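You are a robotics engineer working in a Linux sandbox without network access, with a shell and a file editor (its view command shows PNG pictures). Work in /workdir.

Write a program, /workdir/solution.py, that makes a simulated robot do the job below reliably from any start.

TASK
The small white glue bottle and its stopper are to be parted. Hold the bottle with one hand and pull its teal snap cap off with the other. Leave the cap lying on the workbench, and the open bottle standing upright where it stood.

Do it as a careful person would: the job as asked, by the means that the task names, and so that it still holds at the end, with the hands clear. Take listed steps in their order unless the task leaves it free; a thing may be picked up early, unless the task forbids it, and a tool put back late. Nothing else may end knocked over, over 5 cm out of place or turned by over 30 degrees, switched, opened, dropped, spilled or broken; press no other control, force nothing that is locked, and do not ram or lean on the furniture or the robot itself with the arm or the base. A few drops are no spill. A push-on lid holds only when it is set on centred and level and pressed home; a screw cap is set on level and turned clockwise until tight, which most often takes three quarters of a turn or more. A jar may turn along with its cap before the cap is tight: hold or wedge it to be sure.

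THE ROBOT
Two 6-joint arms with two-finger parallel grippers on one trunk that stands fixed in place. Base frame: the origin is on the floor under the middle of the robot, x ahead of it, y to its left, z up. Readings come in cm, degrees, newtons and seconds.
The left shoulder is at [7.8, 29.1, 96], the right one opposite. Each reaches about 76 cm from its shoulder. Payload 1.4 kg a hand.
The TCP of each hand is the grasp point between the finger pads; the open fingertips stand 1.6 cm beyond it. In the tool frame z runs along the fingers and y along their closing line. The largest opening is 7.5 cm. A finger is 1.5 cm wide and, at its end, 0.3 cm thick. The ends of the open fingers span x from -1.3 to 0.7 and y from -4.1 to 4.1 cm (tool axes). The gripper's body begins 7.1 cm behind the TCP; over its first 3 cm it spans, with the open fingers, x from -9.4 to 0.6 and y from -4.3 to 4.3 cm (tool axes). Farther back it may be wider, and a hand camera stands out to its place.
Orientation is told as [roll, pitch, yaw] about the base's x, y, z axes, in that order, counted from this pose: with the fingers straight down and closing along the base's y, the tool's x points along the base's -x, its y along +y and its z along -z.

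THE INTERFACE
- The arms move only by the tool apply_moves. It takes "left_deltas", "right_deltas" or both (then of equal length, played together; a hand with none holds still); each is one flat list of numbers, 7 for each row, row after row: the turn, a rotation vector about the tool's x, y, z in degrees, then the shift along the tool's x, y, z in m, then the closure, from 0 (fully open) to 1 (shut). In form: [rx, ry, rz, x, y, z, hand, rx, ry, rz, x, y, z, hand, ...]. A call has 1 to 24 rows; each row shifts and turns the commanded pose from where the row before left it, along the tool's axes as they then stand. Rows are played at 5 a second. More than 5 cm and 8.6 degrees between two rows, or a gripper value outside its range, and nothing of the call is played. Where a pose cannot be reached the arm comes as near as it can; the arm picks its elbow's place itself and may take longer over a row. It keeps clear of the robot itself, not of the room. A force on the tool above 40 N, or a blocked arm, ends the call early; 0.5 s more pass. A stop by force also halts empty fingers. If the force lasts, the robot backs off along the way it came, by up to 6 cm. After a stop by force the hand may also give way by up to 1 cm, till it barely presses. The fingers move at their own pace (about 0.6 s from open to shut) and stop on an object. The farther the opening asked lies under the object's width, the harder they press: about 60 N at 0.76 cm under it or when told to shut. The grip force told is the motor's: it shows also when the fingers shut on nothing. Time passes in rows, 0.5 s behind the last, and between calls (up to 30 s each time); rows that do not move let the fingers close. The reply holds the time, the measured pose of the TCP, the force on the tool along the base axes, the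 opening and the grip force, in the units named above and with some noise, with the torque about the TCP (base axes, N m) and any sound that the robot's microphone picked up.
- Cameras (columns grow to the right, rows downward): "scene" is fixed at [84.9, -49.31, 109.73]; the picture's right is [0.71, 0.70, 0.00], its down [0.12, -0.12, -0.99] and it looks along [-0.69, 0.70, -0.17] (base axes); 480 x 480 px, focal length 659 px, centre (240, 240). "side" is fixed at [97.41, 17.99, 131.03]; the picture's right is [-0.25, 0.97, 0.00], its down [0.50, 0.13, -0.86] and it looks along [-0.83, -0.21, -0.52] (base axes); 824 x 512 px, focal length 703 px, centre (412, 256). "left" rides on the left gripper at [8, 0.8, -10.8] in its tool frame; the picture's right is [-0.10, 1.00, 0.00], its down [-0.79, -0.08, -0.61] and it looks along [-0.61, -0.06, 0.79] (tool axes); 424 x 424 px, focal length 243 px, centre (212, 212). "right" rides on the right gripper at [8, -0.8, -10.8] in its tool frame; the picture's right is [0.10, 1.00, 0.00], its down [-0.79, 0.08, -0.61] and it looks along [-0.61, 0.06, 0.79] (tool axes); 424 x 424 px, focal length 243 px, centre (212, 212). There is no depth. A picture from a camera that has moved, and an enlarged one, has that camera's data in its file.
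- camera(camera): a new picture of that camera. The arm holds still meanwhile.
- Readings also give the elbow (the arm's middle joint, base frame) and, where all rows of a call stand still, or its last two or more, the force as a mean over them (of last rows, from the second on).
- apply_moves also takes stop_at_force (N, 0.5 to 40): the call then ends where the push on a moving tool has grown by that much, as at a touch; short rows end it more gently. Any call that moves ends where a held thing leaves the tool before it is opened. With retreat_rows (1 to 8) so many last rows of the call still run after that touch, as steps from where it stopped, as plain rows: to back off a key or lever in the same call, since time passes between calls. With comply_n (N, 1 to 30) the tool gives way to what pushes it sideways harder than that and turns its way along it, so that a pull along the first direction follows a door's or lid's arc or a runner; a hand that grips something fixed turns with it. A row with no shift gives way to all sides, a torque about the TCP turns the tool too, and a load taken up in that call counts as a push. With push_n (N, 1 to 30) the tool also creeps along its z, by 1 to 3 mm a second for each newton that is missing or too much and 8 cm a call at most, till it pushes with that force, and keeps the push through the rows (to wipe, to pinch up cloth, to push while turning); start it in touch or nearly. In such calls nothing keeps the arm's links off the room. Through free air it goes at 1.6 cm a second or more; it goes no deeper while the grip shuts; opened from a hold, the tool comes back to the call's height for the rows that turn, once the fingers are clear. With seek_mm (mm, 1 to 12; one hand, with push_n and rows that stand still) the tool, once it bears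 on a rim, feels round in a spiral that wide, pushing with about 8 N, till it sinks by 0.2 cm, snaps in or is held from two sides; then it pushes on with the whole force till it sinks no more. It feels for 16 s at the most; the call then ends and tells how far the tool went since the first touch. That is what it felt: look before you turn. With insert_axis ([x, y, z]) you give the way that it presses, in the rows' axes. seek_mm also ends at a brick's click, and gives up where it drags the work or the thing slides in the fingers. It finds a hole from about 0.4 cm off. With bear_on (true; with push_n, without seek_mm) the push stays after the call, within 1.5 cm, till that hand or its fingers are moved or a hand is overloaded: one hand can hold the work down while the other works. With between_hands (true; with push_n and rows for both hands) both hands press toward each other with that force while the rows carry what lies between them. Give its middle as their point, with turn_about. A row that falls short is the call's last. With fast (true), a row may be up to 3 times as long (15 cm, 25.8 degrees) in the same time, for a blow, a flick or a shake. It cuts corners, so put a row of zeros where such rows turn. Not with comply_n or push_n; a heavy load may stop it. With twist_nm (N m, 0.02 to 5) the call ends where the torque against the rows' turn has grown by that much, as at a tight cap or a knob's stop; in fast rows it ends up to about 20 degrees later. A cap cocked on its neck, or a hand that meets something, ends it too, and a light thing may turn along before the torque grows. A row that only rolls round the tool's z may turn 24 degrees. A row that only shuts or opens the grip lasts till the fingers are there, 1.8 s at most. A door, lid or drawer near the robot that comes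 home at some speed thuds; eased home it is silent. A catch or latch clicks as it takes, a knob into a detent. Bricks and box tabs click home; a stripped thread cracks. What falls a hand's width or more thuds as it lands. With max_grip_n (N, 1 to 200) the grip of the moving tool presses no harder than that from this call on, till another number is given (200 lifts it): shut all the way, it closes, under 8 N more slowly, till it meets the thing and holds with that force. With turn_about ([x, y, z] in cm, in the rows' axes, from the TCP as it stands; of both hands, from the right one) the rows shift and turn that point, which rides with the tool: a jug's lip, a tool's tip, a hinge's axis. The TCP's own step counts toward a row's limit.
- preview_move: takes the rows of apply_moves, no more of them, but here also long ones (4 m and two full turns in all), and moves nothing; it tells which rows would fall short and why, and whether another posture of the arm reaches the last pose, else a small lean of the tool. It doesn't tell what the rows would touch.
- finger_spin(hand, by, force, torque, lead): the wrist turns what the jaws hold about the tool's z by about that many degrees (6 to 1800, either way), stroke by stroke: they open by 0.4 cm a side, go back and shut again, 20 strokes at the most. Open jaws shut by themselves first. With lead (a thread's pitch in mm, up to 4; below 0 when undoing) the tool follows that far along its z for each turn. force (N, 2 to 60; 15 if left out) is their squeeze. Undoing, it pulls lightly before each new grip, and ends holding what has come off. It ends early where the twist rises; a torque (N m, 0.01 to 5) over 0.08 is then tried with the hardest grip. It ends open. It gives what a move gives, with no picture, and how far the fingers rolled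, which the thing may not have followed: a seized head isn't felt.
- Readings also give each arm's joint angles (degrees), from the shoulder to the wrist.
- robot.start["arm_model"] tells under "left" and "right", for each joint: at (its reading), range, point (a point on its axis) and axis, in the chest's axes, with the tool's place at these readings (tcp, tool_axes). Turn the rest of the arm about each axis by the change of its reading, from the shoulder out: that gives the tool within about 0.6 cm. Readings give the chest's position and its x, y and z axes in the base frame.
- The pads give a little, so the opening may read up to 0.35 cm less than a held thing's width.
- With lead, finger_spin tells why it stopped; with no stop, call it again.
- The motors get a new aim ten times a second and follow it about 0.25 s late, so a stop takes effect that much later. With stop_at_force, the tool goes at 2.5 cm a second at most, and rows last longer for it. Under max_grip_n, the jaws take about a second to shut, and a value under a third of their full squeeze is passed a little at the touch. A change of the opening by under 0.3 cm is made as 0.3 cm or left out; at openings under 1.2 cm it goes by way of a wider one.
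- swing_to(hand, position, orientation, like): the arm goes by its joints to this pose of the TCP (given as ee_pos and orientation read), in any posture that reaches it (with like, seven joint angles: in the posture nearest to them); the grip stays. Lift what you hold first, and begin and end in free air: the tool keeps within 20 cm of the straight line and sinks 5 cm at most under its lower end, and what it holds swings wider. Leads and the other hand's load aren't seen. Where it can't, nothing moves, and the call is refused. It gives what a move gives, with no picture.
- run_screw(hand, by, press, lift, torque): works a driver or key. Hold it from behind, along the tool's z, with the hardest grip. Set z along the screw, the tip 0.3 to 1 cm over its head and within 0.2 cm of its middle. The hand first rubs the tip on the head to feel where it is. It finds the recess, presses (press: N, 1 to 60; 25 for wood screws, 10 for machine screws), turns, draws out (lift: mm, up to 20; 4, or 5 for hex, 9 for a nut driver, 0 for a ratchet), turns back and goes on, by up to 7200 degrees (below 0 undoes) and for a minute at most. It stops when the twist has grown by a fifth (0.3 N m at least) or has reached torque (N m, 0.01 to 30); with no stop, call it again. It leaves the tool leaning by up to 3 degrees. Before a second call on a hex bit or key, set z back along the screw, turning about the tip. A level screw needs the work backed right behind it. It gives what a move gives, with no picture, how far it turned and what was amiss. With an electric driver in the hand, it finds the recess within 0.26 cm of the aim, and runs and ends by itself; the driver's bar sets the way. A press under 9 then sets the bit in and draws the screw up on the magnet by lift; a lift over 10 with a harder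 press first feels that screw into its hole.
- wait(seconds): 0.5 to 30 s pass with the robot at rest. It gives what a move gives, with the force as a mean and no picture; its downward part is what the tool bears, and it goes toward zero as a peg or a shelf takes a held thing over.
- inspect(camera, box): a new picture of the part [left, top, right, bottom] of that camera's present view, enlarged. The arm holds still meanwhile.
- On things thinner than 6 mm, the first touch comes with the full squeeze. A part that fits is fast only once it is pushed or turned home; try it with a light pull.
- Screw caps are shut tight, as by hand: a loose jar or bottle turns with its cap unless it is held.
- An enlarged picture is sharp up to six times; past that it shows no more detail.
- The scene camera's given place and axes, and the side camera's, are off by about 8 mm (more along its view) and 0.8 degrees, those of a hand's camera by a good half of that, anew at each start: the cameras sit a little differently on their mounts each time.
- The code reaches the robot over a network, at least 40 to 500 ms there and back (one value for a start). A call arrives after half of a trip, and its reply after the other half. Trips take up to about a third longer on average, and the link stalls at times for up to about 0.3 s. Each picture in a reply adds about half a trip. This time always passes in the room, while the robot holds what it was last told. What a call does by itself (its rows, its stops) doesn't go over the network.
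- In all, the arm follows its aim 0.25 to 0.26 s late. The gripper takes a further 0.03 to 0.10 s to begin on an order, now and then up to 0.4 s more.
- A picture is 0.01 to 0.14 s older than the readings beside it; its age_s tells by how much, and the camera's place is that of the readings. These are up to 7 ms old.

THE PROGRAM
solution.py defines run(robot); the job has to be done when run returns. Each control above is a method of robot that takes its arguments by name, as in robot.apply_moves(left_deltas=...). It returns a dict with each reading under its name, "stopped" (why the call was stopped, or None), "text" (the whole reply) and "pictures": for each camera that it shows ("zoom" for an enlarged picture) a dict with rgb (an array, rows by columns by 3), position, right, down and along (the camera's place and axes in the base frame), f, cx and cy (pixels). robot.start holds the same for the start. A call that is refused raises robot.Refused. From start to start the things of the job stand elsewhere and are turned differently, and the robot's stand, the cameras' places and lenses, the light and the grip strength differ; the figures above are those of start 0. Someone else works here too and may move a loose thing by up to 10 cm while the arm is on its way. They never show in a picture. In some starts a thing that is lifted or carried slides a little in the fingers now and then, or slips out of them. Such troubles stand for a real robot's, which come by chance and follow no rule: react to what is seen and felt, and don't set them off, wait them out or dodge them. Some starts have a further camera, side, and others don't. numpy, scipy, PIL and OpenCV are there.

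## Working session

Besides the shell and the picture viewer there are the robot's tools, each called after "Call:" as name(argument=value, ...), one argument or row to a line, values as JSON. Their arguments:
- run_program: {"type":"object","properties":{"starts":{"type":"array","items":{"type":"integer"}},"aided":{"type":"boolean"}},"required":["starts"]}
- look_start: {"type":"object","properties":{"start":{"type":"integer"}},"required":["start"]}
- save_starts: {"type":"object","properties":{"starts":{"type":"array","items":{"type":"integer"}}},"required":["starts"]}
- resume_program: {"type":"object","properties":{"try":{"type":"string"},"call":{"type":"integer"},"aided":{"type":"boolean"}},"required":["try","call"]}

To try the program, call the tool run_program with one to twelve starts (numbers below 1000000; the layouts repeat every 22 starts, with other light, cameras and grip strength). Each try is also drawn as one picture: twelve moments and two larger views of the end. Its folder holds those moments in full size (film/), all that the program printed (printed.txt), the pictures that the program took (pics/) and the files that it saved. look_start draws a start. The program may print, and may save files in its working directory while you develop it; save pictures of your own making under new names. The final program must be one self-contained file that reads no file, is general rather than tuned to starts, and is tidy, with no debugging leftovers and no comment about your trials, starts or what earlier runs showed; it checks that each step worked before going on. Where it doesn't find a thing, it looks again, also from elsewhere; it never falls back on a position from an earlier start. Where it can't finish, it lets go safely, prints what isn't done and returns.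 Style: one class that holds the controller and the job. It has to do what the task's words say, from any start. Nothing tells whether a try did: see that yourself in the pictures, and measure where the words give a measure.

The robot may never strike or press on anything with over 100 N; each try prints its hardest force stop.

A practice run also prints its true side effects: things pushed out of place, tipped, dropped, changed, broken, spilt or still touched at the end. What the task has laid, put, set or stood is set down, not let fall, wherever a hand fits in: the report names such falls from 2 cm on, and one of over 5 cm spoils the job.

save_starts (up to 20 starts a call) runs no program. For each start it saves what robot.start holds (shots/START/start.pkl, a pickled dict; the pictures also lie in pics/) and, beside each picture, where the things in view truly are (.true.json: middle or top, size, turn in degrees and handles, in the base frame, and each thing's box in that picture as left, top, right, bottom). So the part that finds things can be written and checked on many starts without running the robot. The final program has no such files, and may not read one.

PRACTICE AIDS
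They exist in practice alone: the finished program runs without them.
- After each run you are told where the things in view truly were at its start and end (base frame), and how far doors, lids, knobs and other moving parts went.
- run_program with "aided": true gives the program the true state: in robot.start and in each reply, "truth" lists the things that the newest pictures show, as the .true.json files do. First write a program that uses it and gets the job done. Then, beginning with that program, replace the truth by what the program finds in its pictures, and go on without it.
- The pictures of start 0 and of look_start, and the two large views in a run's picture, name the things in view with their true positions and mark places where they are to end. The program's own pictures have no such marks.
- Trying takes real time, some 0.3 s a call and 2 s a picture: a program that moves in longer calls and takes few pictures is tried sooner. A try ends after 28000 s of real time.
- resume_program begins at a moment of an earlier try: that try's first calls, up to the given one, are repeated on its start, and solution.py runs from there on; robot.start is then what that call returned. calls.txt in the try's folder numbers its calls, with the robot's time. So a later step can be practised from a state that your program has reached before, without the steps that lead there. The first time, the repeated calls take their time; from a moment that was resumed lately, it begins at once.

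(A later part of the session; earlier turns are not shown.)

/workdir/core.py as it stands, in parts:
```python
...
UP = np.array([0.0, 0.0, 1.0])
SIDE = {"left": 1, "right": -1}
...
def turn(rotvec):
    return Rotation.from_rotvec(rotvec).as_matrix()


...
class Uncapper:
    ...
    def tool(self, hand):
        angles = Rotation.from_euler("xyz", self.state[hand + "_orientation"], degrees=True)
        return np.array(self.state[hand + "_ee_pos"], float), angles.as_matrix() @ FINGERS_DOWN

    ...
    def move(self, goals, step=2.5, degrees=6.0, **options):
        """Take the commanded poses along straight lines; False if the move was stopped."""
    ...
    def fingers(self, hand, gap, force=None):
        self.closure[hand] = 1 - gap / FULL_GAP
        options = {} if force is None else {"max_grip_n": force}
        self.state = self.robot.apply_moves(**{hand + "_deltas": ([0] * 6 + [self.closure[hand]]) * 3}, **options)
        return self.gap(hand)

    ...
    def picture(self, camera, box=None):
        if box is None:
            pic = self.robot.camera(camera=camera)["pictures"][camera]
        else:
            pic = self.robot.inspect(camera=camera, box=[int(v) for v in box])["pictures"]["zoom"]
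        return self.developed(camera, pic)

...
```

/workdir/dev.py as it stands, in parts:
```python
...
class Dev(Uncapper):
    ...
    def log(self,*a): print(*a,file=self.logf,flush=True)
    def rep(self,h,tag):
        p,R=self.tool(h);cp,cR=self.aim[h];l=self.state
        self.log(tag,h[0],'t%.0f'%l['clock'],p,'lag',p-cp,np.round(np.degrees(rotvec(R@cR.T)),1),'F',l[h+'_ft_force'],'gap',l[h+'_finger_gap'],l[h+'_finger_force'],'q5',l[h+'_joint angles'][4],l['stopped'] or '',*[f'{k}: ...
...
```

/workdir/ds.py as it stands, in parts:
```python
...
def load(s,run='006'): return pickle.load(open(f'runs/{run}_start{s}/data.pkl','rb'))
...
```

```bash
cd /workdir && cat dev.py exp4.py && ls runs/007_start0 && cat runs/007_start0/log.txt && cat runs/007_start0/calls.txt
```

```text
import pickle
np.set_printoptions(precision=2,suppress=True,linewidth=220)
class Dev(Uncapper):
    def __init__(self,robot):
        self.logf=open('log.txt','w');self.n=0;self.data=[]
        super().__init__(robot)
    def log(self,*a): print(*a,file=self.logf,flush=True)
    def rep(self,h,tag):
        p,R=self.tool(h);cp,cR=self.aim[h];l=self.state
        self.log(tag,h[0],'t%.0f'%l['clock'],p,'lag',p-cp,np.round(np.degrees(rotvec(R@cR.T)),1),'F',l[h+'_ft_force'],'gap',l[h+'_finger_gap'],l[h+'_finger_force'],'q5',l[h+'_joint angles'][4],l['stopped'] or '',*[f'{k}:{v}' for k,v in l.items() if 'sound' in k or 'hear' in k])
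    def move(self,goals,*a,**k):
        r=super().move(goals,*a,**k)
        for h in goals:self.rep(h,'mv')
        if not r:self.log(self.state['text'].split('\n')[0])
        return r
    def place(self,hand,position,axes,*a,**k):
        r=super().place(hand,position,axes,*a,**k);self.log('  placed',self.tool(hand)[0]-position);return r
    def fingers(self,hand,*a,**k):
        r=super().fingers(hand,*a,**k);self.rep(hand,'fingers');return r
    def picture(self,camera,box=None):
        pic=super().picture(camera,box);self.n+=1;pic['n']=self.n;return pic
    def find_bottle(self,camera,pic,near,within,above=0.):
        f=super().find_bottle(camera,pic,near,within,above)
        im=pic['rgb'][...,::-1].copy()
        if f is not None:
            P,N,t=self.outline(pic,f[1],f[2],above)
            for u,tt in zip(project(pic,P),t): cv2.circle(im,tuple(map(int,np.round(u*8))),6,(0,0,255) if tt else (255,0,0),-1,cv2.LINE_AA,3)
        cv2.imwrite('fit_%02d_%s.jpg'%(pic.get('n',0),camera),im[::-1,::-1] if camera in SIDE else im)
        self.data.append(dict(camera=camera,pic={k:v for k,v in pic.items() if k not in('teal','soft','grey')},near=near,within=within,above=above,up=self.up[camera],capped=self.capped,fit=f))
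        self.log('FIT',pic.get('n'),camera,None if f is None else ('%.2f'%f[0],f[1],'d',f[1]+5*f[2]-near-5*self.up[camera],np.round(np.degrees(f[2][:2]),1)))
        return f
    def calibrate(self,hand):
        r=super().calibrate(hand);self.log('CAL',hand,r,self.mount[hand]);return r
    def find_edge(self,hand):
        r=super().find_edge(hand);self.log('EDGE',r);return r
    def save(self):
        pickle.dump({k:getattr(self,k) for k in self.__dict__ if k not in('robot','logf','data','views')},open('state.pkl','wb'))

class X(Dev):
    def pose_at(self,hand,heading,pitch,height,back):
        level=levelling(self.up[hand])
        return self.foot[hand]+level@(height*UP-back*direction(heading)),level@attitude(heading,pitch)
    def fit_pose(self,hand,heading,pitches,height,back):
        for p in pitches:
            g=self.pose_at(hand,heading,p,height,back)
            if self.reaches(hand,*g): return g
        raise RuntimeError('reach')
    def go(self):
        pic=self.developed('scene',self.views['scene'])
        self.foot['scene']=self.find_bottle('scene',pic,np.array([62,0,78.]),45)[1]
        self.sight('scene');foot=self.foot['scene']
        self.move({h:(np.array([foot[0]-20,foot[1]+22*s,foot[2]+22]),attitude(0,22)) for h,s in SIDE.items()})
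        for h in SIDE: self.calibrate(h);self.foot[h]=foot
        B='left' if foot[1]>0 else 'right';A=OTHER[B]
        hd=self.bearing(B,foot)
        self.move({B:self.pose_at(B,hd,54,9,11)});self.sight(B);d,eh=self.find_edge(B)
        self.move({B:self.pose_at(B,-65*SIDE[B],65,12,13)})
        hd=-40*SIDE[A]
        self.move({A:self.pose_at(A,hd,70,10,11)});self.sight(A)
        for height,back in((5,6),(2.4,4),(2.2,3),(2.2,.5)):
            self.place(A,*self.fit_pose(A,hd,range(90,70,-2),height,back));self.sight(A,above=3)
        self.fingers(A,0,25);self.sight(A,above=3);self.sight(B)
        self.fingers(B,3.4)
        for height,back in((8.2,6),(8.2,3),(8.2,.5)):
            self.place(B,*self.fit_pose(B,-65*SIDE[B],[68],height,back));self.sight(B,above=3)
        self.picture('side');self.close_up('scene',foot+8*UP,12)
        self.fingers(B,0,25);self.sight(B,above=3)
        self.save()
        for i in range(14):
            ok=self.shift(B,UP*1.,step=.5);self.rep(A,'   ')
            if i%2: self.close_up('scene',foot+8*UP,12)
            if not ok or self.tool(B)[0][2]-self.tool(A)[0][2]>10: break
        self.picture(B);self.picture(A)
def run(robot): X(robot).go()
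calls.txt
film
film.png
fit_00_scene.jpg
fit_01_scene.jpg
fit_04_right.jpg
fit_06_left.jpg
fit_07_left.jpg
fit_08_left.jpg
fit_09_left.jpg
fit_10_left.jpg
fit_11_left.jpg
fit_12_right.jpg
fit_13_right.jpg
fit_14_right.jpg
fit_15_right.jpg
fit_18_right.jpg
log.txt
pics
printed.txt
solution.py
state.pkl
FIT None scene ('0.94', array([54.54, -0.27, 77.82]), 'd', array([-7.44, -0.26, -0.18]), array([0.2, 0.1]))
FIT 1 scene ('0.90', array([54.47, -0.06, 77.71]), 'd', array([-0.06,  0.22, -0.11]), array([0.2, 0.1]))
mv l t2 [34.58 21.99 99.67] lag [ 0.11  0.05 -0.04] [0.1 0.5 0.1] F [3.6, -2.4, 3.6] gap 7.51 0.2 q5 58.7 
mv r t2 [ 34.45 -21.94  99.69] lag [-0.02  0.12 -0.02] [ 0.1  0.4 -0.3] F [3.1, 1.2, 1.8] gap 7.51 0.0 q5 58.6 
CAL left True [ 0.44 -0.02 -0.24]
CAL right True [-0.38 -0.15  0.39]
mv r t6 [45.02 -5.77 87.12] lag [-0.09  0.07  0.41] [ 0.4 -0.1 -0.6] F [-0.3, -1.6, 1.6] gap 7.51 0.0 q5 -18.9 
FIT 4 right ('0.89', array([56.19,  0.77, 78.72]), 'd', array([1.76, 0.91, 1.02]), array([0.3, 0.9]))
EDGE (np.float64(3.2999999999996774), np.float64(-2.5))
mv r t9 [ 50.74 -10.68  91.06] lag [-0.03  0.14  0.12] [ 0.2 -0.3 -0.3] F [-6.8, -0.6, -0.3] gap 7.51 0.0 q5 -6.6 
mv l t13 [46.15  7.22 88.11] lag [0.11 0.21 0.4 ] [-0.1 -0.3  0.5] F [-0.1, 0.1, 2.4] gap 7.51 0.0 q5 -47.9 
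FIT 6 left ('0.74', array([56.23, -0.88, 79.7 ]), 'd', array([ 1.69, -0.89,  1.99]), array([-0.8, -0.8]))
mv l t15 [51.21  3.   84.28] lag [-0.24  0.3  -0.  ] [0.4 0.4 0.2] F [-1.4, 1.2, 1.3] gap 7.51 0.0 q5 -83.1 
mv l t16 [51.69  2.86 84.78] lag [-0.11  0.25  0.09] [ 0.6 -0.1 -0. ] F [-3.0, 2.0, 2.7] gap 7.51 0.0 q5 -83.6 
  placed [ 0.13 -0.05  0.09]
FIT 7 left ('0.77', array([56.54, -1.18, 80.14]), 'd', array([ 0.24, -0.42,  0.44]), array([-1.7, -2.1]))
mv l t18 [53.61  1.25 82.58] lag [0.09 0.2  0.13] [ 0.   0.6 -0.3] F [-2.8, 2.3, 3.1] gap 7.51 0.1 q5 -84.9 
mv l t19 [53.64  1.2  82.84] lag [0.33 0.1  0.42] [-0.5 -0.1 -0.1] F [-0.1, -0.2, 1.3] gap 7.51 0.0 q5 -86.2 
mv l t20 [53.37  1.23 82.5 ] lag [0.29 0.03 0.38] [-0.5 -0.5 -0. ] F [0.7, 0.2, 0.7] gap 7.51 0.0 q5 -86.2 
  placed [-0.04 -0.07 -0.04]
FIT 8 left ('0.94', array([56.09, -1.13, 80.25]), 'd', array([-0.68,  0.3 ,  0.1 ]), array([-4.4,  0.8]))
mv l t22 [53.42  0.98 82.33] lag [0.08 0.19 0.47] [-0.1 -0.5 -0.1] F [-2.2, 2.8, 2.4] gap 7.51 0.2 q5 -85.0 
mv l t23 [53.68  0.69 82.47] lag [0.12 0.06 0.69] [ 0.  -0.8 -0.3] F [-2.2, 2.8, 2.9] gap 7.51 0.0 q5 -84.7 
mv l t24 [53.56  0.83 81.86] lag [0.05 0.06 0.31] [-0.  -0.3 -0.2] F [-0.5, 0.7, 2.0] gap 7.51 0.1 q5 -85.0 
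mv l t26 [53.57  0.84 81.89] lag [-0.02  0.08 -0.04] [-0.   0.1 -0. ] F [-0.7, 0.5, 0.0] gap 7.51 0.1 q5 -84.9 
  placed [-0.06  0.02 -0.35]
FIT 9 left ('0.91', array([56.25, -1.22, 80.45]), 'd', array([ 0.13, -0.05,  0.2 ]), array([-4.7,  1.2]))
mv l t27 [55.76 -0.84 83.33] lag [0.05 0.09 0.68] [-0.3 -0.7  0. ] F [-3.2, 2.3, 4.0] gap 7.51 0.2 q5 -84.1 
mv l t29 [55.66 -0.87 82.43] lag [0.02 0.07 0.51] [-0.2 -0.6 -0. ] F [-2.8, 2.5, 3.1] gap 7.51 0.1 q5 -83.6 
  placed [-0.03 -0.02 -0.18]
FIT 10 left ('0.92', array([55.8 , -0.93, 80.09]), 'd', array([-0.37,  0.25, -0.36]), array([-3.8,  0.7]))
fingers l t33 [55.65 -0.9  82.4 ] lag [0.01 0.04 0.48] [-0.3 -0.5 -0.1] F [-1.3, 1.7, 2.1] gap 2.61 22.9 q5 -83.6 
FIT 11 left ('0.88', array([55.82, -0.94, 80.15]), 'd', array([-0.02, -0.05,  0.06]), array([-4.2,  0.2]))
FIT 12 right ('0.65', array([56.06, -0.06, 78.62]), 'd', array([-0.24, -0.79, -0.11]), array([-1. ,  1.3]))
fingers r t36 [ 50.85 -10.67  91.15] lag [0.08 0.15 0.21] [ 0.1 -0.6  0. ] F [-0.8, -0.1, 1.1] gap 3.38 0.1 q5 -6.2 
mv r t37 [52.93 -5.45 86.81] lag [-0.38  0.01  0.12] [-0.   0.3  0.3] F [-3.7, -1.6, 0.9] gap 3.38 0.1 q5 -20.3 
mv r t38 [53.56 -5.35 86.9 ] lag [-0.21 -0.04  0.13] [ 0.1 -0.   0.3] F [-4.0, -0.9, 2.1] gap 3.38 0.0 q5 -21.7 
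  placed [ 0.17 -0.04  0.  ]
FIT 13 right ('0.66', array([55.83, -0.02, 78.56]), 'd', array([-0.23,  0.07, -0.06]), array([-0.9,  1.7]))
mv r t40 [54.6  -2.62 87.07] lag [-0.04 -0.16  0.38] [ 0.4 -0.8  0.5] F [-4.8, -1.7, 1.1] gap 3.38 0.1 q5 -20.7 
mv r t41 [54.55 -2.54 86.84] lag [ 0.08 -0.21  0.4 ] [ 0.3 -0.8  0.4] F [-4.4, -0.4, 0.5] gap 3.38 0.1 q5 -19.8 
  placed [ 0.12 -0.05  0.02]
FIT 14 right ('0.60', array([55.85,  0.22, 78.63]), 'd', array([0.03, 0.26, 0.07]), array([-0.8,  1.9]))
mv r t43 [55.33  0.23 87.02] lag [-0.11 -0.02  0.58] [ 0.4 -0.9  0.4] F [-5.6, -2.6, 1.3] gap 3.38 0.0 q5 -18.3 
mv r t44 [55.48  0.16 86.78] lag [-0.15  0.1   0.53] [ 0.4 -0.7  0.2] F [-4.0, -2.3, 1.1] gap 3.38 0.1 q5 -17.9 
  placed [-0.04  0.12 -0.06]
FIT 15 right ('0.64', array([55.97,  0.03, 78.6 ]), 'd', array([ 0.12, -0.19, -0.03]), array([-0.8,  2. ]))
fingers r t48 [55.64  0.11 86.73] lag [0.01 0.05 0.48] [ 0.1 -0.6 -0. ] F [-4.4, -2.1, 0.7] gap 1.22 21.5 q5 -17.3 
FIT 18 right ('0.66', array([55.91, -0.02, 78.6 ]), 'd', array([-0.07, -0.03, -0.01]), array([-0.9,  2.2]))
mv r t50 [55.64  0.08 86.81] lag [ 0.01  0.02 -0.44] [-0.2 -0.1 -0.1] F [3.6, 1.5, -3.5] gap 1.22 21.0 q5 -16.3 
    l t50 [55.67 -0.93 82.38] lag [0.03 0.01 0.46] [-0.3 -0.6 -0.1] F [-1.2, 1.2, 1.8] gap 2.61 23.0 q5 -83.7 
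mv r t52 [55.53 -0.14 86.86] lag [-0.1  -0.2  -1.39] [-0.7  0.6 -0.4] F [0.4, 0.3, -3.0] gap 1.22 20.9 q5 -14.7 
    l t52 [55.58 -1.04 82.39] lag [-0.06 -0.1   0.47] [-0.3 -0.6 -0.3] F [-1.5, 1.1, 2.9] gap 2.61 22.8 q5 -83.7 
mv r t53 [55.4  -0.31 87.15] lag [-0.23 -0.37 -2.1 ] [-1.4  1.6 -0.6] F [1.1, 1.0, -4.3] gap 1.22 21.7 q5 -12.1 
    l t53 [55.55 -1.16 82.66] lag [-0.09 -0.22  0.74] [-0.6 -1.1 -0.6] F [-1.2, 0.5, 1.6] gap 2.61 22.6 q5 -84.3 
mv r t55 [55.36 -0.3  87.69] lag [-0.27 -0.36 -2.56] [-1.7  2.  -0.7] F [0.9, 1.2, -5.5] gap 1.22 21.1 q5 -10.3 
    l t55 [55.55 -1.24 82.85] lag [-0.09 -0.3   0.93] [-0.9 -1.6 -0.7] F [-2.4, 0.8, 2.5] gap 2.63 22.8 q5 -84.7 
mv r t57 [55.24 -0.5  88.19] lag [-0.39 -0.56 -3.06] [-2.3  2.6 -0.9] F [1.0, 0.0, -5.7] gap 1.22 20.9 q5 -8.3 
    l t57 [55.45 -1.45 83.31] lag [-0.19 -0.51  1.39] [-1.4 -2.5 -1. ] F [-2.3, 0.3, 2.8] gap 2.59 22.5 q5 -85.8 
mv r t58 [55.25 -0.68 88.68] lag [-0.38 -0.74 -3.57] [-2.9  2.9 -1. ] F [0.3, 1.4, -7.8] gap 1.22 21.5 q5 -6.0 
    l t58 [55.5  -1.57 83.79] lag [-0.14 -0.63  1.87] [-1.9 -3.4 -1.3] F [-2.0, 0.8, 3.2] gap 2.59 22.3 q5 -86.8 
mv r t60 [55.24 -0.73 89.18] lag [-0.39 -0.79 -4.07] [-3.3  3.2 -1.1] F [1.8, 0.3, -8.0] gap 1.24 22.0 q5 -4.1 
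    l t60 [55.51 -1.67 84.27] lag [-0.13 -0.73  2.35] [-2.5 -4.3 -1.4] F [-2.4, 0.6, 1.7] gap 2.59 22.0 q5 -87.6 
mv r t61 [55.37 -0.85 90.1 ] lag [-0.26 -0.91 -4.15] [-3.7  3.4 -1.5] F [2.0, 0.6, -7.7] gap 1.24 22.4 q5 -1.6 
    l t61 [55.64 -1.84 85.16] lag [ 0.   -0.9   3.24] [-3.4 -5.3 -1.5] F [-1.6, 0.5, 3.7] gap 2.59 21.6 q5 -88.3 
mv r t63 [55.39 -0.99 90.5 ] lag [-0.24 -1.05 -4.75] [-4.1  3.8 -1.5] F [1.8, 0.9, -8.6] gap 1.24 22.1 q5 0.3 
    l t63 [55.63 -1.91 85.51] lag [-0.01 -0.97  3.59] [-3.8 -6.  -1.6] F [-3.3, 0.0, 2.6] gap 2.59 21.9 q5 -89.0 
mv r t64 [55.41 -1.13 91.13] lag [-0.22 -1.19 -5.12] [-4.6  4.1 -1.9] F [2.0, 0.1, -9.0] gap 1.24 22.6 q5 2.2 
    l t64 [55.7  -2.03 86.13] lag [ 0.06 -1.09  4.21] [-4.4 -6.9 -1.8] F [-2.6, 0.9, 3.0] gap 2.59 22.3 q5 -89.8 
mv r t66 [55.49 -1.17 91.78] lag [-0.14 -1.23 -5.47] [-5.1  4.8 -2.1] F [1.5, -0.4, -10.6] gap 1.24 22.7 q5 5.1 
    l t66 [55.73 -2.09 86.7 ] lag [ 0.09 -1.15  4.78] [-4.9 -7.9 -1.7] F [-2.0, 0.5, 3.8] gap 2.59 21.7 q5 -90.6 
mv r t68 [55.54 -1.25 92.33] lag [-0.09 -1.31 -5.92] [-5.3  5.  -2.2] F [2.5, 0.8, -10.4] gap 1.24 22.7 q5 6.9 
    l t68 [55.76 -2.14 87.26] lag [ 0.12 -1.2   5.34] [-5.3 -8.7 -1.9] F [-3.2, -0.3, 4.4] gap 2.59 21.7 q5 -91.3 
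mv r t69 [55.6  -1.35 93.08] lag [-0.03 -1.41 -6.17] [-5.6  5.3 -2.6] F [2.2, 0.4, -10.2] gap 1.24 22.6 q5 9.1 
    l t69 [55.83 -2.23 87.94] lag [ 0.19 -1.29  6.02] [-5.9 -9.7 -1.9] F [-2.2, -0.1, 4.1] gap 2.59 21.9 q5 -92.0 
mv r t71 [55.64 -1.42 93.66] lag [ 0.01 -1.48 -6.59] [-5.9  5.8 -2.5] F [2.9, 1.3, -11.9] gap 1.24 22.2 q5 11.4 
    l t71 [55.88 -2.25 88.5 ] lag [ 0.24 -1.31  6.58] [ -6.4 -10.6  -1.9] F [-2.4, 1.0, 4.4] gap 2.59 21.4 q5 -92.7 
1 0.3 s inspect
2 2.3 s apply_moves
3 2.5 s inspect
4 3.0 s inspect
5 6.1 s apply_moves
6 6.4 s inspect
7 6.9 s camera
8 9.4 s apply_moves
9 12.6 s apply_moves
10 12.8 s inspect
11 14.8 s apply_moves
12 16.0 s apply_moves
13 16.3 s inspect
14 17.9 s apply_moves
15 19.1 s apply_moves
16 20.4 s apply_moves
17 20.6 s inspect
18 22.0 s apply_moves
19 23.2 s apply_moves
20 24.3 s apply_moves
21 25.6 s apply_moves
22 25.9 s inspect
23 27.4 s apply_moves
24 28.6 s apply_moves
25 28.9 s inspect
26 32.9 s apply_moves
27 33.2 s inspect
28 33.6 s inspect
29 35.5 s apply_moves
30 37.1 s apply_moves
31 38.3 s apply_moves
32 38.5 s inspect
33 40.1 s apply_moves
34 41.3 s apply_moves
35 41.5 s inspect
36 43.1 s apply_moves
37 44.4 s apply_moves
38 44.6 s inspect
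39 45.1 s camera
40 45.6 s inspect
41 48.3 s apply_moves
42 48.6 s inspect
43 50.2 s apply_moves
44 51.6 s apply_moves
45 51.9 s inspect
46 53.4 s apply_moves
47 54.8 s apply_moves
48 55.1 s inspect
49 56.6 s apply_moves
50 58.0 s apply_moves
51 58.3 s inspect
52 59.8 s apply_moves
53 61.2 s apply_moves
54 61.5 s inspect
55 63.0 s apply_moves
56 64.4 s apply_moves
57 64.7 s inspect
58 66.2 s apply_moves
59 67.6 s apply_moves
60 67.9 s inspect
61 69.4 s apply_moves
62 70.8 s apply_moves
63 71.0 s inspect
64 71.5 s camera
65 71.9 s camera
```

View /workdir/runs/007_start0/film.png

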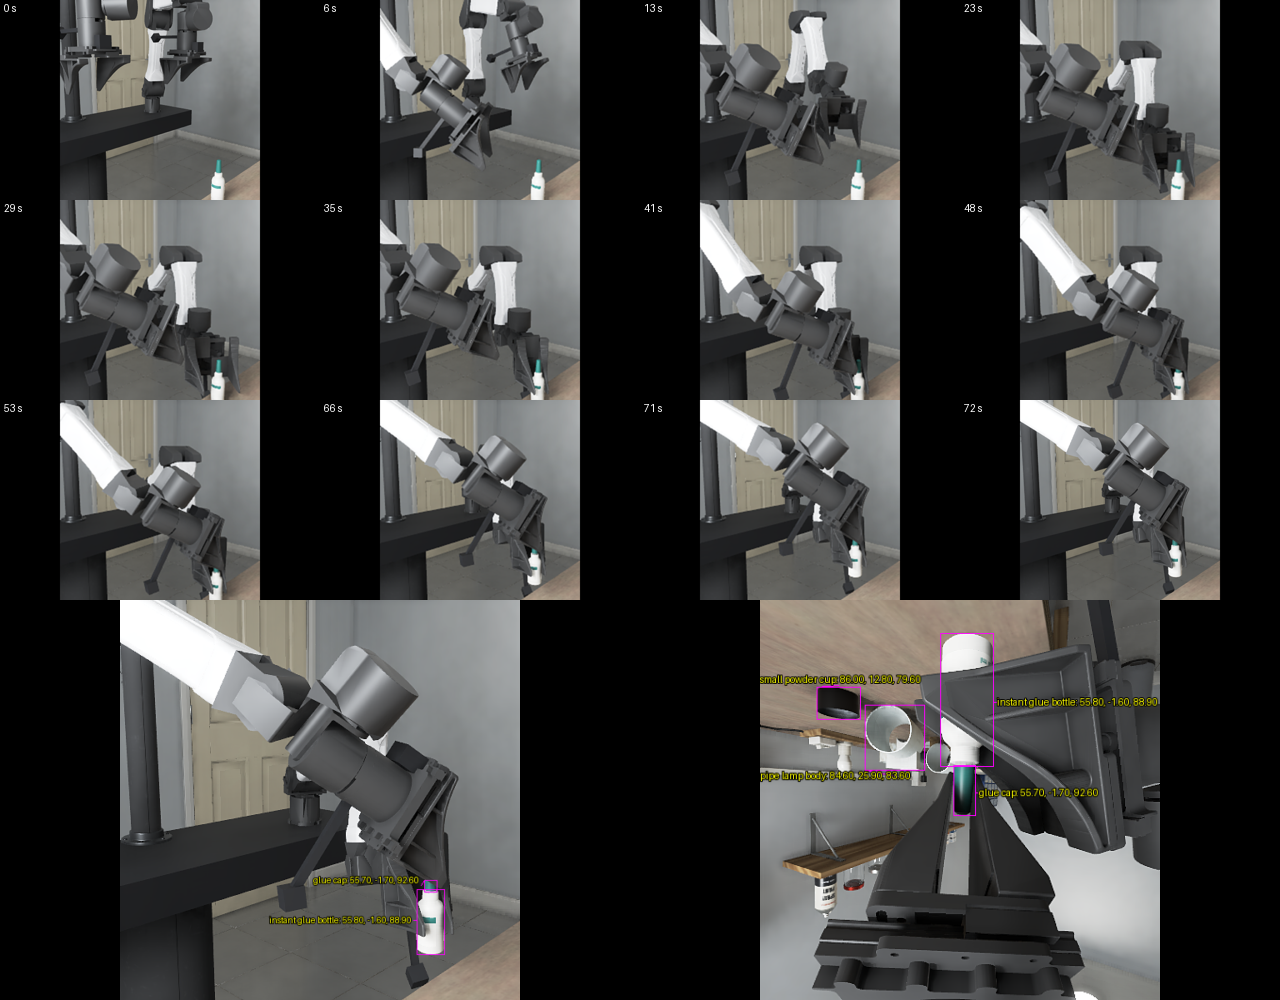

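```bash
cd /workdir && ls runs/007_start0/pics | grep png; cat mont.py; cat kin.py; cat clr.py
```

```text
000_left.png
000_right.png
000_scene.png
000_side.png
001_zoom.png
003_zoom.png
004_zoom.png
007_zoom.png
008_right.png
012_zoom.png
015_zoom.png
020_zoom.png
026_zoom.png
030_zoom.png
032_zoom.png
033_zoom.png
038_zoom.png
042_zoom.png
045_zoom.png
046_side.png
047_zoom.png
050_zoom.png
053_zoom.png
057_zoom.png
060_zoom.png
064_zoom.png
067_zoom.png
071_zoom.png
074_zoom.png
075_right.png
077_left.png
import sys,cv2,numpy as np
# usage: mont.py out height percol files...   (suffix :r rotates 180)
out,h,n=sys.argv[1],int(sys.argv[2]),int(sys.argv[3])
ims=[]
for f in sys.argv[4:]:
    r=f.endswith(':r');f=f[:-2] if r else f
    im=cv2.imread(f)
    if r: im=im[::-1,::-1].copy()
    im=cv2.resize(im,(int(im.shape[1]*h/im.shape[0]),h),interpolation=cv2.INTER_AREA if h<im.shape[0] else cv2.INTER_CUBIC)
    cv2.putText(im,f.split('/')[-3][-12:]+'/'+f.split('/')[-1][:-4] if f.count('/')>1 else f,(3,14),0,.45,(0,255,255),1)
    ims.append(im)
rows=[np.hstack(ims[i:i+n]) for i in range(0,len(ims),n)]
W=max(r.shape[1] for r in rows)
cv2.imwrite(out,np.vstack([np.pad(r,((0,0),(0,W-r.shape[1]),(0,0))) for r in rows]))
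import numpy as np,pickle
from scipy.spatial.transform import Rotation as Rot
from scipy.optimize import least_squares
R0=np.diag([-1.,1,-1])
def rv(v): return Rot.from_rotvec(v).as_matrix()
class Arm:
    def __init__(s,m,chest=(0,0,96)):
        k=[0,1,3,4,5,6]
        s.at=np.array(m['at'])[k]; s.rng=np.array(m['range'])[k]
        s.pt=np.array(m['point'])[k]+chest; s.ax=np.array(m['axis'])[k]; s.ax/=np.linalg.norm(s.ax,axis=1)[:,None]
        s.tcp=np.array(m['tcp'])+chest; s.R=np.array(m['tool_axes']).T
    def fk(s,q,full=False):
        R=np.eye(3);t=np.zeros(3);P=[];A=[]
        for i in range(6):
            P.append(R@s.pt[i]+t);A.append(R@s.ax[i])
            r=rv(s.ax[i]*np.radians(q[i]-s.at[i]))
            t=t+R@(s.pt[i]-r@s.pt[i]);R=R@r
        if full: return R@s.tcp+t,R@s.R,np.array(P),np.array(A)
        return R@s.tcp+t,R@s.R
    def ik(s,p,R,q0=None,margin=3):
        q=np.array(s.at if q0 is None else q0,float)
        for it in range(60):
            t,Rr,P,A=s.fk(q,True)
            e=np.r_[p-t,20*Rot.from_matrix(R@Rr.T).as_rotvec()]
            if np.linalg.norm(e)<.01:break
            J=np.vstack([np.cross(A,t-P).T,20*A.T])
            d=np.degrees(J.T@np.linalg.solve(J@J.T+.5*np.eye(6),e))
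            d*=min(1,15/np.abs(d).max())
            q=np.clip(q+d,s.rng[:,0]+margin,s.rng[:,1]-margin)
        return q,np.linalg.norm(e)
def pose(head,th):
    return rv([0,0,np.radians(head)])@rv([0,-np.radians(th),0])@R0
if __name__=='__main__':
    d=pickle.load(open('shots/0/start.pkl','rb'))
    L=Arm(d['arm_model']['left']);Rr=Arm(d['arm_model']['right'])
    print(pose(0,90))
    np.set_printoptions(precision=1,suppress=True)
    for q in([0,0,90,0,90,0],[0,90,2,0,90,0],[0,90,175,0,90,0]):
        print(q,*Rr.fk(q,True)[:3],sep='\n')
    # right arm radial reach
    for z in(81,86):
      for th in(30,40,50,60,70,80):
        out=[]
        for off in(0,15,30,45,60):
            best=0;q=None
            for r in np.arange(45,80,.5):
                q2,e=Rr.ik(np.array([6+r,-30,z]),pose(off,th),q)
                if e<.05: best=r;q=q2
                elif best: break
            out.append((off,best))
        print(z,th,out)
import numpy as np
from scipy.spatial import cKDTree
from kin import *
poly=np.array([(0.6,1.45),(-0.5,1.6),(-3.1,-1.2),(-5,-3.1),(-6.5,-4),(-9.2,-4.8),(-9.2,-6.5),(1,-6.5),(1,-5)])
import cv2
def finger(step=.3):
    pts=[]
    for a,b in zip(poly,np.roll(poly,-1,0)):
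        n=int(np.linalg.norm(b-a)/step)+1
        for f in np.arange(n)/n:
            x,z=a+(b-a)*f;t=np.interp(z,[-6.5,-4.7,-1,1.6],[2.1,2,.7,.3])
            for y in np.linspace(0,t,int(t/step)+2):pts.append((x,y,z))
    for x in np.arange(-9,1,step*1.5):
        for z in np.arange(-6.5,1.6,step*1.5):
            if cv2.pointPolygonTest(poly.astype(np.float32),(float(x),float(z)),False)>0:
                pts+=[(x,0,z),(x,np.interp(z,[-6.5,-4.7,-1,1.6],[2.1,2,.7,.3]),z)]
    return np.array(pts)
F=finger()
def box(x,y,z,s=.8):
    g=np.stack(np.meshgrid(*[np.linspace(a,b,int((b-a)/s)+2) for a,b in(x,y,z)]),-1).reshape(-1,3);return g
a=np.linspace(0,6.28,20)
BODY=np.vstack([box((-9.4,.6),(-4.3,4.3),(-9,-6.3)),box((-9.4,-7),(-1.6,1.6),(-11,-9)),
  [(-4.4+2.9*np.cos(t),2.9*np.sin(t),z) for t in a for z in np.arange(-19,-9,1)],box((-14,-7),(-3,3),(-20,-14),1.5)])
CAM=np.vstack([box((7.4,10.2),(-1.9,1.9),(-13.4,-10.6)),box((-1.5,8),(-.9,.9),(-12.4,-11.6))])
def hand(gap):
    return np.vstack([F+[0,gap/2,0],(F+[0,gap/2,0])*[1,-1,1],BODY,CAM])
def place(pts,head,th,z,short):
    R=pose(head,th);h=np.array([np.cos(np.radians(head)),np.sin(np.radians(head)),0])
    return pts@R.T+[0,0,z]-h*short
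if __name__=='__main__':
  HA=hand(2.8)
  for zA,sA in((2.2,.5),(3.,.5)):
    print('zA',zA,'short',sA)
    for thA in(50,60,70,80,90):
        A=place(HA,0,thA,zA,sA);T=cKDTree(A)
        cam=place(CAM,0,thA,zA,sA);low=cam[cam[:,2]<.3]
        s='thA %d cam bottom %.1f nearest low h %.1f | '%(thA,cam[:,2].min(),low[:,0].max() if len(low) else 0)
        print(s)
        for thB in(50,60,70,80,90):
            o=[]
            for d in(60,75,90,105,120,135,150,165,180):
                o.append(min(T.query(place(hand(g),d,thB,8.1,.5))[0].min() for g in(1.2,3.2)))
            print('    thB',thB,np.round(o,1))
```

```bash
cd /workdir && python - <<'E'
import pickle
d=pickle.load(open('shots/0/start.pkl','rb'))
print(d.keys()); print(d['arm_model'])
E
cat > exp5.py <<'E'

class X(Dev):
    def __init__(self,robot):
        self.robot=robot;self.logf=open('log.txt','w');self.data=[]
        s0=pickle.load(open('/workdir/shots/0/start.pkl','rb'))
        self.__dict__.update(pickle.load(open('/workdir/runs/007_start0/state.pkl','rb')))
        self.state=robot.start;self.views=s0['pictures'];self.model=s0['arm_model']
        self.chest=np.array(s0['chest position']),np.array(s0['chest axes']).T
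        self.rec=[]
    def chain(self,hand,angles):
        model=self.model[hand];origin,axes=self.chest
        pivots,spins=[],[]
        for at,point,axis,angle in zip(model['at'],np.array(model['point']),np.array(model['axis']),angles):
            pivots.append(origin+axes@point);spins.append(axes@axis)
            step=turn(np.radians(angle-at)*axis/max(np.linalg.norm(axis),1e-9))
            origin,axes=origin+axes@(point-step@point),axes@step
        return origin+axes@model['tcp'],axes@np.array(model['tool_axes']).T,np.array(pivots),np.array(spins)
    def loaded(self,hand,angles,rest,force):
        K=np.array([80,80,1e9,80,10,10,10])
        p,R,P,A=self.chain(hand,angles)
        tau=np.cross(A,p-P)@force/100
        p2,R2=self.chain(hand,angles+np.degrees(tau/K))[:2]
        return rest[0]+p2-p,R2@R.T@rest[1]
    def go(self):
        A,B='left','right'
        q={h:np.array(self.state[h+'_joint angles']) for h in SIDE};rest=dict(self.aim)
        for h in SIDE:self.log(h,q[h],self.chain(h,q[h])[0],self.tool(h)[0])
        for F in range(2,27,2):
            ok=self.move({A:self.loaded(A,q[A],rest[A],-UP*(F+2)),B:self.loaded(B,q[B],rest[B],UP*F)},step=1,degrees=2)
            self.rec.append((dict(self.aim),{k:v for k,v in self.state.items() if k!='pictures'}))
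            self.log('F',F,self.state['text'].split('\n')[0])
            pickle.dump(self.rec,open('rec.pkl','wb'))
            self.picture('scene',[240,240,480,480])
            if not ok or self.tool(B)[0][2]-self.tool(A)[0][2]>9: break
        self.picture(B);self.picture(A)
def run(robot): X(robot).go()
E
cat core.py dev.py exp5.py > solution.py
```

```text
dict_keys(['stopped', 'text', 'clock', 'left_ee_pos', 'left_orientation', 'left_ft_force', 'left_torque', 'left_finger_gap', 'left_finger_force', 'left_joint angles', 'left_elbow', 'right_ee_pos', 'right_orientation', 'right_ft_force', 'right_torque', 'right_finger_gap', 'right_finger_force', 'right_joint angles', 'right_elbow', 'chest position', 'chest axes', 'pictures', 'arm_model'])
{'left': {'at': [27.54, 10.49, 0.0, 83.37, 85.84, 89.49, 27.54], 'range': [[-148.0, 173.0], [-88.0, 118.0], [0.0, 0.0], [2.0, 175.0], [-88.0, 88.0], [2.0, 178.0], [-118.0, 118.0]], 'point': [[6.0, 30.0, -4.09], [7.77, 29.07, 0.0], [7.77, 29.07, 0.0], [12.03, 26.85, 25.96], [34.07, 15.36, 30.3], [37.61, 13.52, 22.92], [34.11, 15.31, 19.37]], 'axis': [[0.0, 0.0, -1.0], [0.4623, 0.8867, 0.0], [0.0, 0.0, 0.0], [0.4623, 0.8867, 0.0], [0.4623, 0.8867, 0.0], [0.8867, -0.4623, 0.0053], [-0.0005, 0.0104, 0.9999]], 'slides': [False, False, False, False, False, False, False], 'tcp': [29.71, 15.17, 6.26], 'tool_axes': [[-1.0, 0.0001, -0.0005], [0.0001, 0.9999, -0.0104], [0.0005, -0.0104, -0.9999]]}, 'right': {'at': [26.82, 9.15, 0.0, 84.16, 85.6, 90.18, 26.69], 'range': [[-148.0, 173.0], [-88.0, 118.0], [0.0, 0.0], [2.0, 175.0], [-88.0, 88.0], [2.0, 178.0], [-118.0, 118.0]], 'point': [[6.0, -30.0, -4.09], [7.78, -29.1, 0.0], [7.78, -29.1, 0.0], [11.53, -27.2, 26.06], [33.67, -16.01, 30.64], [37.32, -14.16, 23.32], [33.86, -15.93, 19.71]], 'axis':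 [[0.0, 0.0, 1.0], [-0.4512, 0.8924, 0.0], [0.0, 0.0, 0.0], [-0.4512, 0.8924, 0.0], [-0.4512, 0.8924, 0.0], [-0.8923, -0.4511, -0.0191], [0.0185, 0.0057, -0.9998]], 'slides': [False, False, False, False, False, False, False], 'tcp': [29.7, -15.86, 6.53], 'tool_axes': [[-0.9998, -0.0023, -0.0185], [-0.0024, 1.0, 0.0057], [0.0185, 0.0057, -0.9998]]}}
```

Call:
resume_program(
  try="007_start0",
  call=42,
)

```text
start 0: the program ran to its end; ended at 62 s after 14 calls; force stops 0; side effects: glue is still touched; glue/cap is still touched; picture: runs/008_start0/film.png
truly, at the start (base frame, cm): instant glue bottle middle [55.8, 0.0, 82.3], turned -90.0 degrees; glue cap middle [55.8, 0.0, 86.0], turned -90.0 degrees
truly, at the end (base frame, cm): instant glue bottle middle [56.2, 0.2, 82.3], turned -89.0 degrees; glue cap middle [58.9, 1.9, 95.3], turned -86.0 degrees; pipe lamp body middle [84.6, 25.9, 83.6], turned -114.0 degrees
```

```bash
cd /workdir && cat runs/008_start0/log.txt; ls runs/008_start0/pics; python - <<'E'
import pickle
r=pickle.load(open('runs/008_start0/rec.pkl','rb'))
print(r[-1][1]['text'])
E
```

```text
left [ 28.8  60.2   0.  111.1 -83.7  78.8  -1.6] [55.73 -0.88 82.4 ] [55.68 -0.88 82.4 ]
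right [ 22.5  42.9   0.   94.9 -17.3  52.7 -21.2] [55.66  0.12 86.71] [55.65  0.1  86.73]
mv l t51 [55.64 -0.91 82.18] lag [ 1.25 -0.64  4.64] [-4.2 -7.3  0. ] F [-1.2, 1.5, 5.9] gap 2.61 22.9 q5 -83.5 
mv r t51 [55.7   0.12 86.82] lag [-0.59 -0.35 -1.16] [-1.4  2.3 -0.6] F [-0.7, -1.4, -1.3] gap 1.22 21.6 q5 -17.2 
F 2 clock: 50.7
mv l t53 [55.62 -0.97 82.08] lag [ 2.01 -1.13  6.67] [ -6.1 -10.7   0.1] F [-0.7, 1.5, 4.5] gap 2.61 22.3 q5 -83.2 
mv r t53 [55.76  0.14 86.89] lag [-1.13 -0.72 -2.85] [-2.7  4.9 -1. ] F [-3.3, -1.3, -1.9] gap 1.22 21.5 q5 -17.6 
F 4 clock: 52.8
mv l t55 [55.64 -0.93 81.96] lag [ 2.92 -1.57  8.62] [ -8.  -13.9   0.1] F [-0.5, 0.5, 8.6] gap 2.61 22.6 q5 -83.1 
mv r t55 [55.83  0.09 86.94] lag [-1.58 -1.12 -4.6 ] [-4.   7.7 -1.6] F [-1.3, -0.3, -3.9] gap 1.22 21.8 q5 -17.7 
F 6 clock: 54.8
mv l t57 [55.6  -0.94 81.73] lag [ 3.88 -2.12 10.41] [ -9.7 -17.1  -0.1] F [0.9, -0.5, 8.9] gap 2.61 22.7 q5 -82.7 
mv r t57 [55.82  0.14 87.04] lag [-2.05 -1.39 -6.33] [-5.5 10.4 -2. ] F [-3.0, -1.7, -6.9] gap 1.22 21.2 q5 -17.6 
F 8 clock: 56.9
mv l t59 [55.59 -0.93 81.64] lag [ 4.96 -2.71 12.28] [-11.6 -20.5  -0.1] F [-1.9, 1.6, 13.4] gap 2.61 22.5 q5 -82.6 
mv r t59 [55.87  0.15 87.15] lag [-2.38 -1.67 -8.08] [-6.8 13.3 -2.5] F [-1.5, -1.0, -8.6] gap 1.22 21.5 q5 -17.7 
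F 10 clock: 58.9
mv l t61 [55.81 -0.82 81.46] lag [ 6.37 -3.24 13.98] [-13.4 -23.6   0.4] F [-0.7, 0.8, 14.8] gap 2.61 22.6 q5 -81.8  heard:pop
mv r t61 [58.71  1.96 96.19] lag [ 0.15 -0.12 -0.92] [-0.6  1.2 -0.4] F [5.2, 1.3, -0.4] gap 1.22 20.9 q5 -27.9  heard:pop
F 12 clock: 61.0
051_zoom.json
051_zoom.png
053_zoom.json
053_zoom.png
055_zoom.json
055_zoom.png
058_zoom.json
058_zoom.png
060_zoom.json
060_zoom.png
062_zoom.json
062_zoom.png
065_zoom.json
065_zoom.png
066_right.json
066_right.png
067_left.json
067_left.png
clock: 61.0
left_ee_pos: [55.81, -0.82, 81.46]
left_orientation: [117.4, -88.7, -157.2]
left_ft_force: [-0.7, 0.8, 14.8]
left_torque: [0.01, 0.2, -0.03]
left_finger_gap: 2.61
left_finger_force: 22.6
left_joint angles: [28.7, 60.8, 0.0, 110.5, -81.8, 78.9, -1.0]
left_elbow: [28.01, 18.0, 108.9]
right_ee_pos: [58.71, 1.96, 96.19]
right_orientation: [-51.6, -74.0, 116.0]
right_ft_force: [5.2, 1.3, -0.4]
right_torque: [-0.01, 0.02, -0.08]
right_finger_gap: 1.22
right_finger_force: 20.9
right_joint angles: [22.4, 39.4, 0.0, 91.4, -27.9, 49.8, -21.1]
right_elbow: [23.3, -22.91, 116.41]
left joints allow a turn about the tool's z of: [110.0, -120.0]
right joints allow a turn about the tool's z of: [140.0, -90.0]
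chest position: [-0.03, 0.02, 96.0]
chest axes: [[1.0, 0.0, 0.0003], [0.0, 1.0, 0.0], [-0.0003, 0.0, 1.0]]
heard: pop
```

View /workdir/runs/008_start0/film.png

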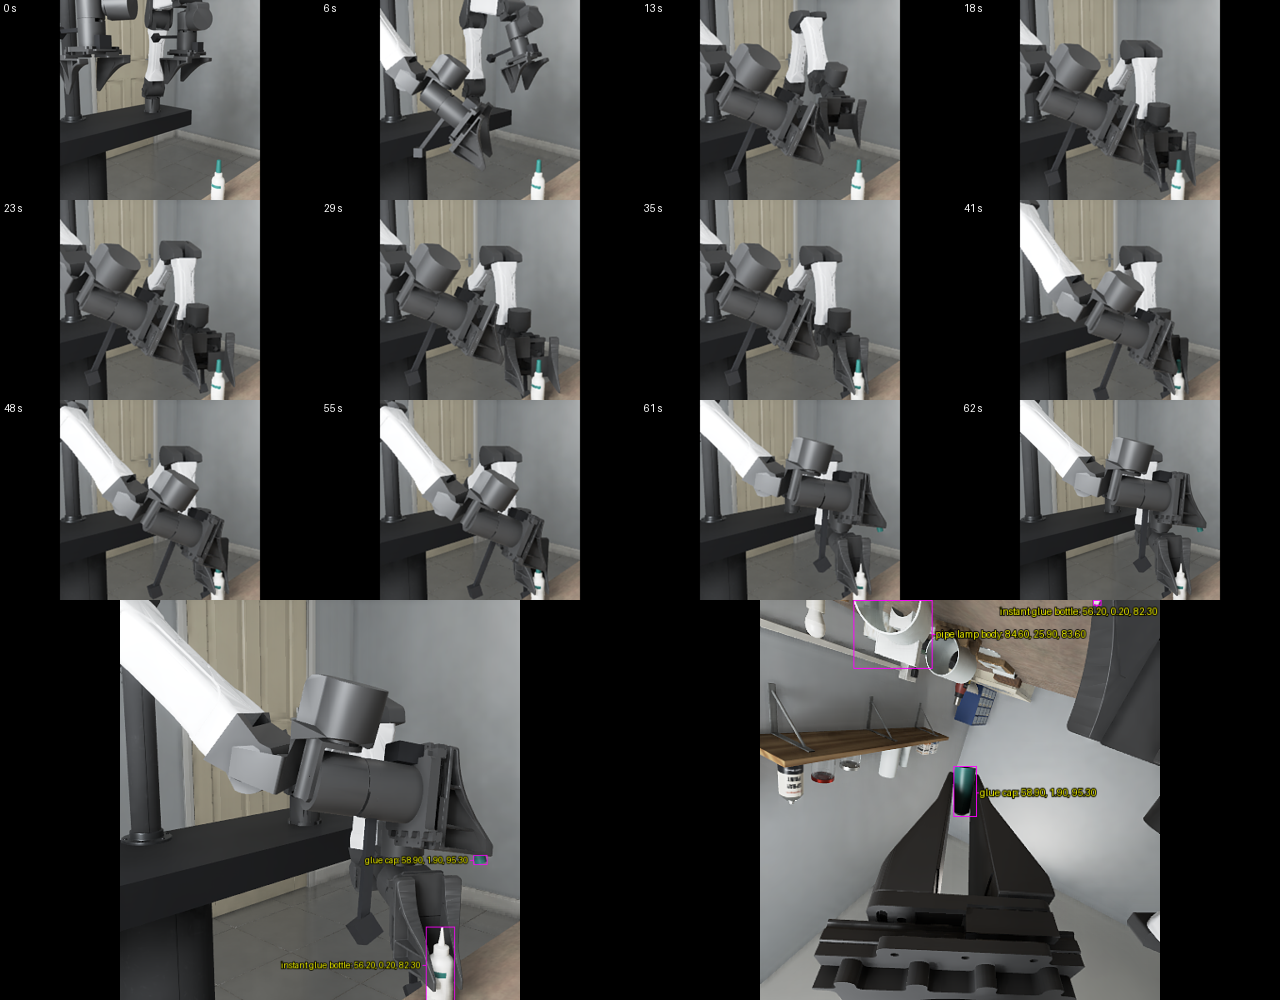

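```bash
cd /workdir && python - <<'E'
s=open('exp5.py').read()
i=s.index("        for F in range(2,27,2):");j=s.index("def run(robot)")
s=s[:i]+'''        self.fingers(B,0,4)
        for F in range(2,16,2):
            ok=self.move({A:self.loaded(A,q[A],rest[A],-UP*(F+2)),B:self.loaded(B,q[B],rest[B],UP*F)},step=1,degrees=2)
            self.log('F',F,self.state['text'].split('\\n')[0])
            if not ok or self.tool(B)[0][2]-self.tool(A)[0][2]>9: break
        self.log(self.state['text'])
        self.state=self.robot.wait(seconds=1)
        for h in SIDE:self.rep(h,'wait')
        self.move({h:self.aim[h] for h in SIDE})
        self.picture(A);self.picture(B)
        for F in range(6,39,4):
            ok=self.move({A:self.loaded(A,q[A],rest[A],-UP*F)},step=1,degrees=2)
            self.log('F',F,self.state['text'].split('\\n')[0])
            if F%8==6:self.picture('scene',[300,300,480,480]);self.picture(A)
            if not ok:break
        self.state=self.robot.wait(seconds=1);self.rep(A,'wait')
        self.move({A:rest[A]});self.picture(A)
'''+s[j:]
open('exp6.py','w').write(s)
E
cat core.py dev.py exp6.py > solution.py
```

```text
(no output)
```

Call:
resume_program(
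  try="007_start0",
  call=42,
)

```text
start 0: the program ran to its end; ended at 81 s after 25 calls; force stops 0; side effects: glue is still touched; glue/cap is still touched; picture: runs/009_start0/film.png
truly, at the start (base frame, cm): instant glue bottle middle [55.8, 0.0, 82.3], turned -90.0 degrees; glue cap middle [55.8, 0.0, 86.0], turned -90.0 degrees
truly, at the end (base frame, cm): instant glue bottle middle [56.1, -0.3, 82.3], turned -88.0 degrees; glue cap middle [58.7, 1.8, 95.5], turned -87.0 degrees; pipe lamp body middle [84.6, 25.9, 83.6], turned -114.0 degrees
```

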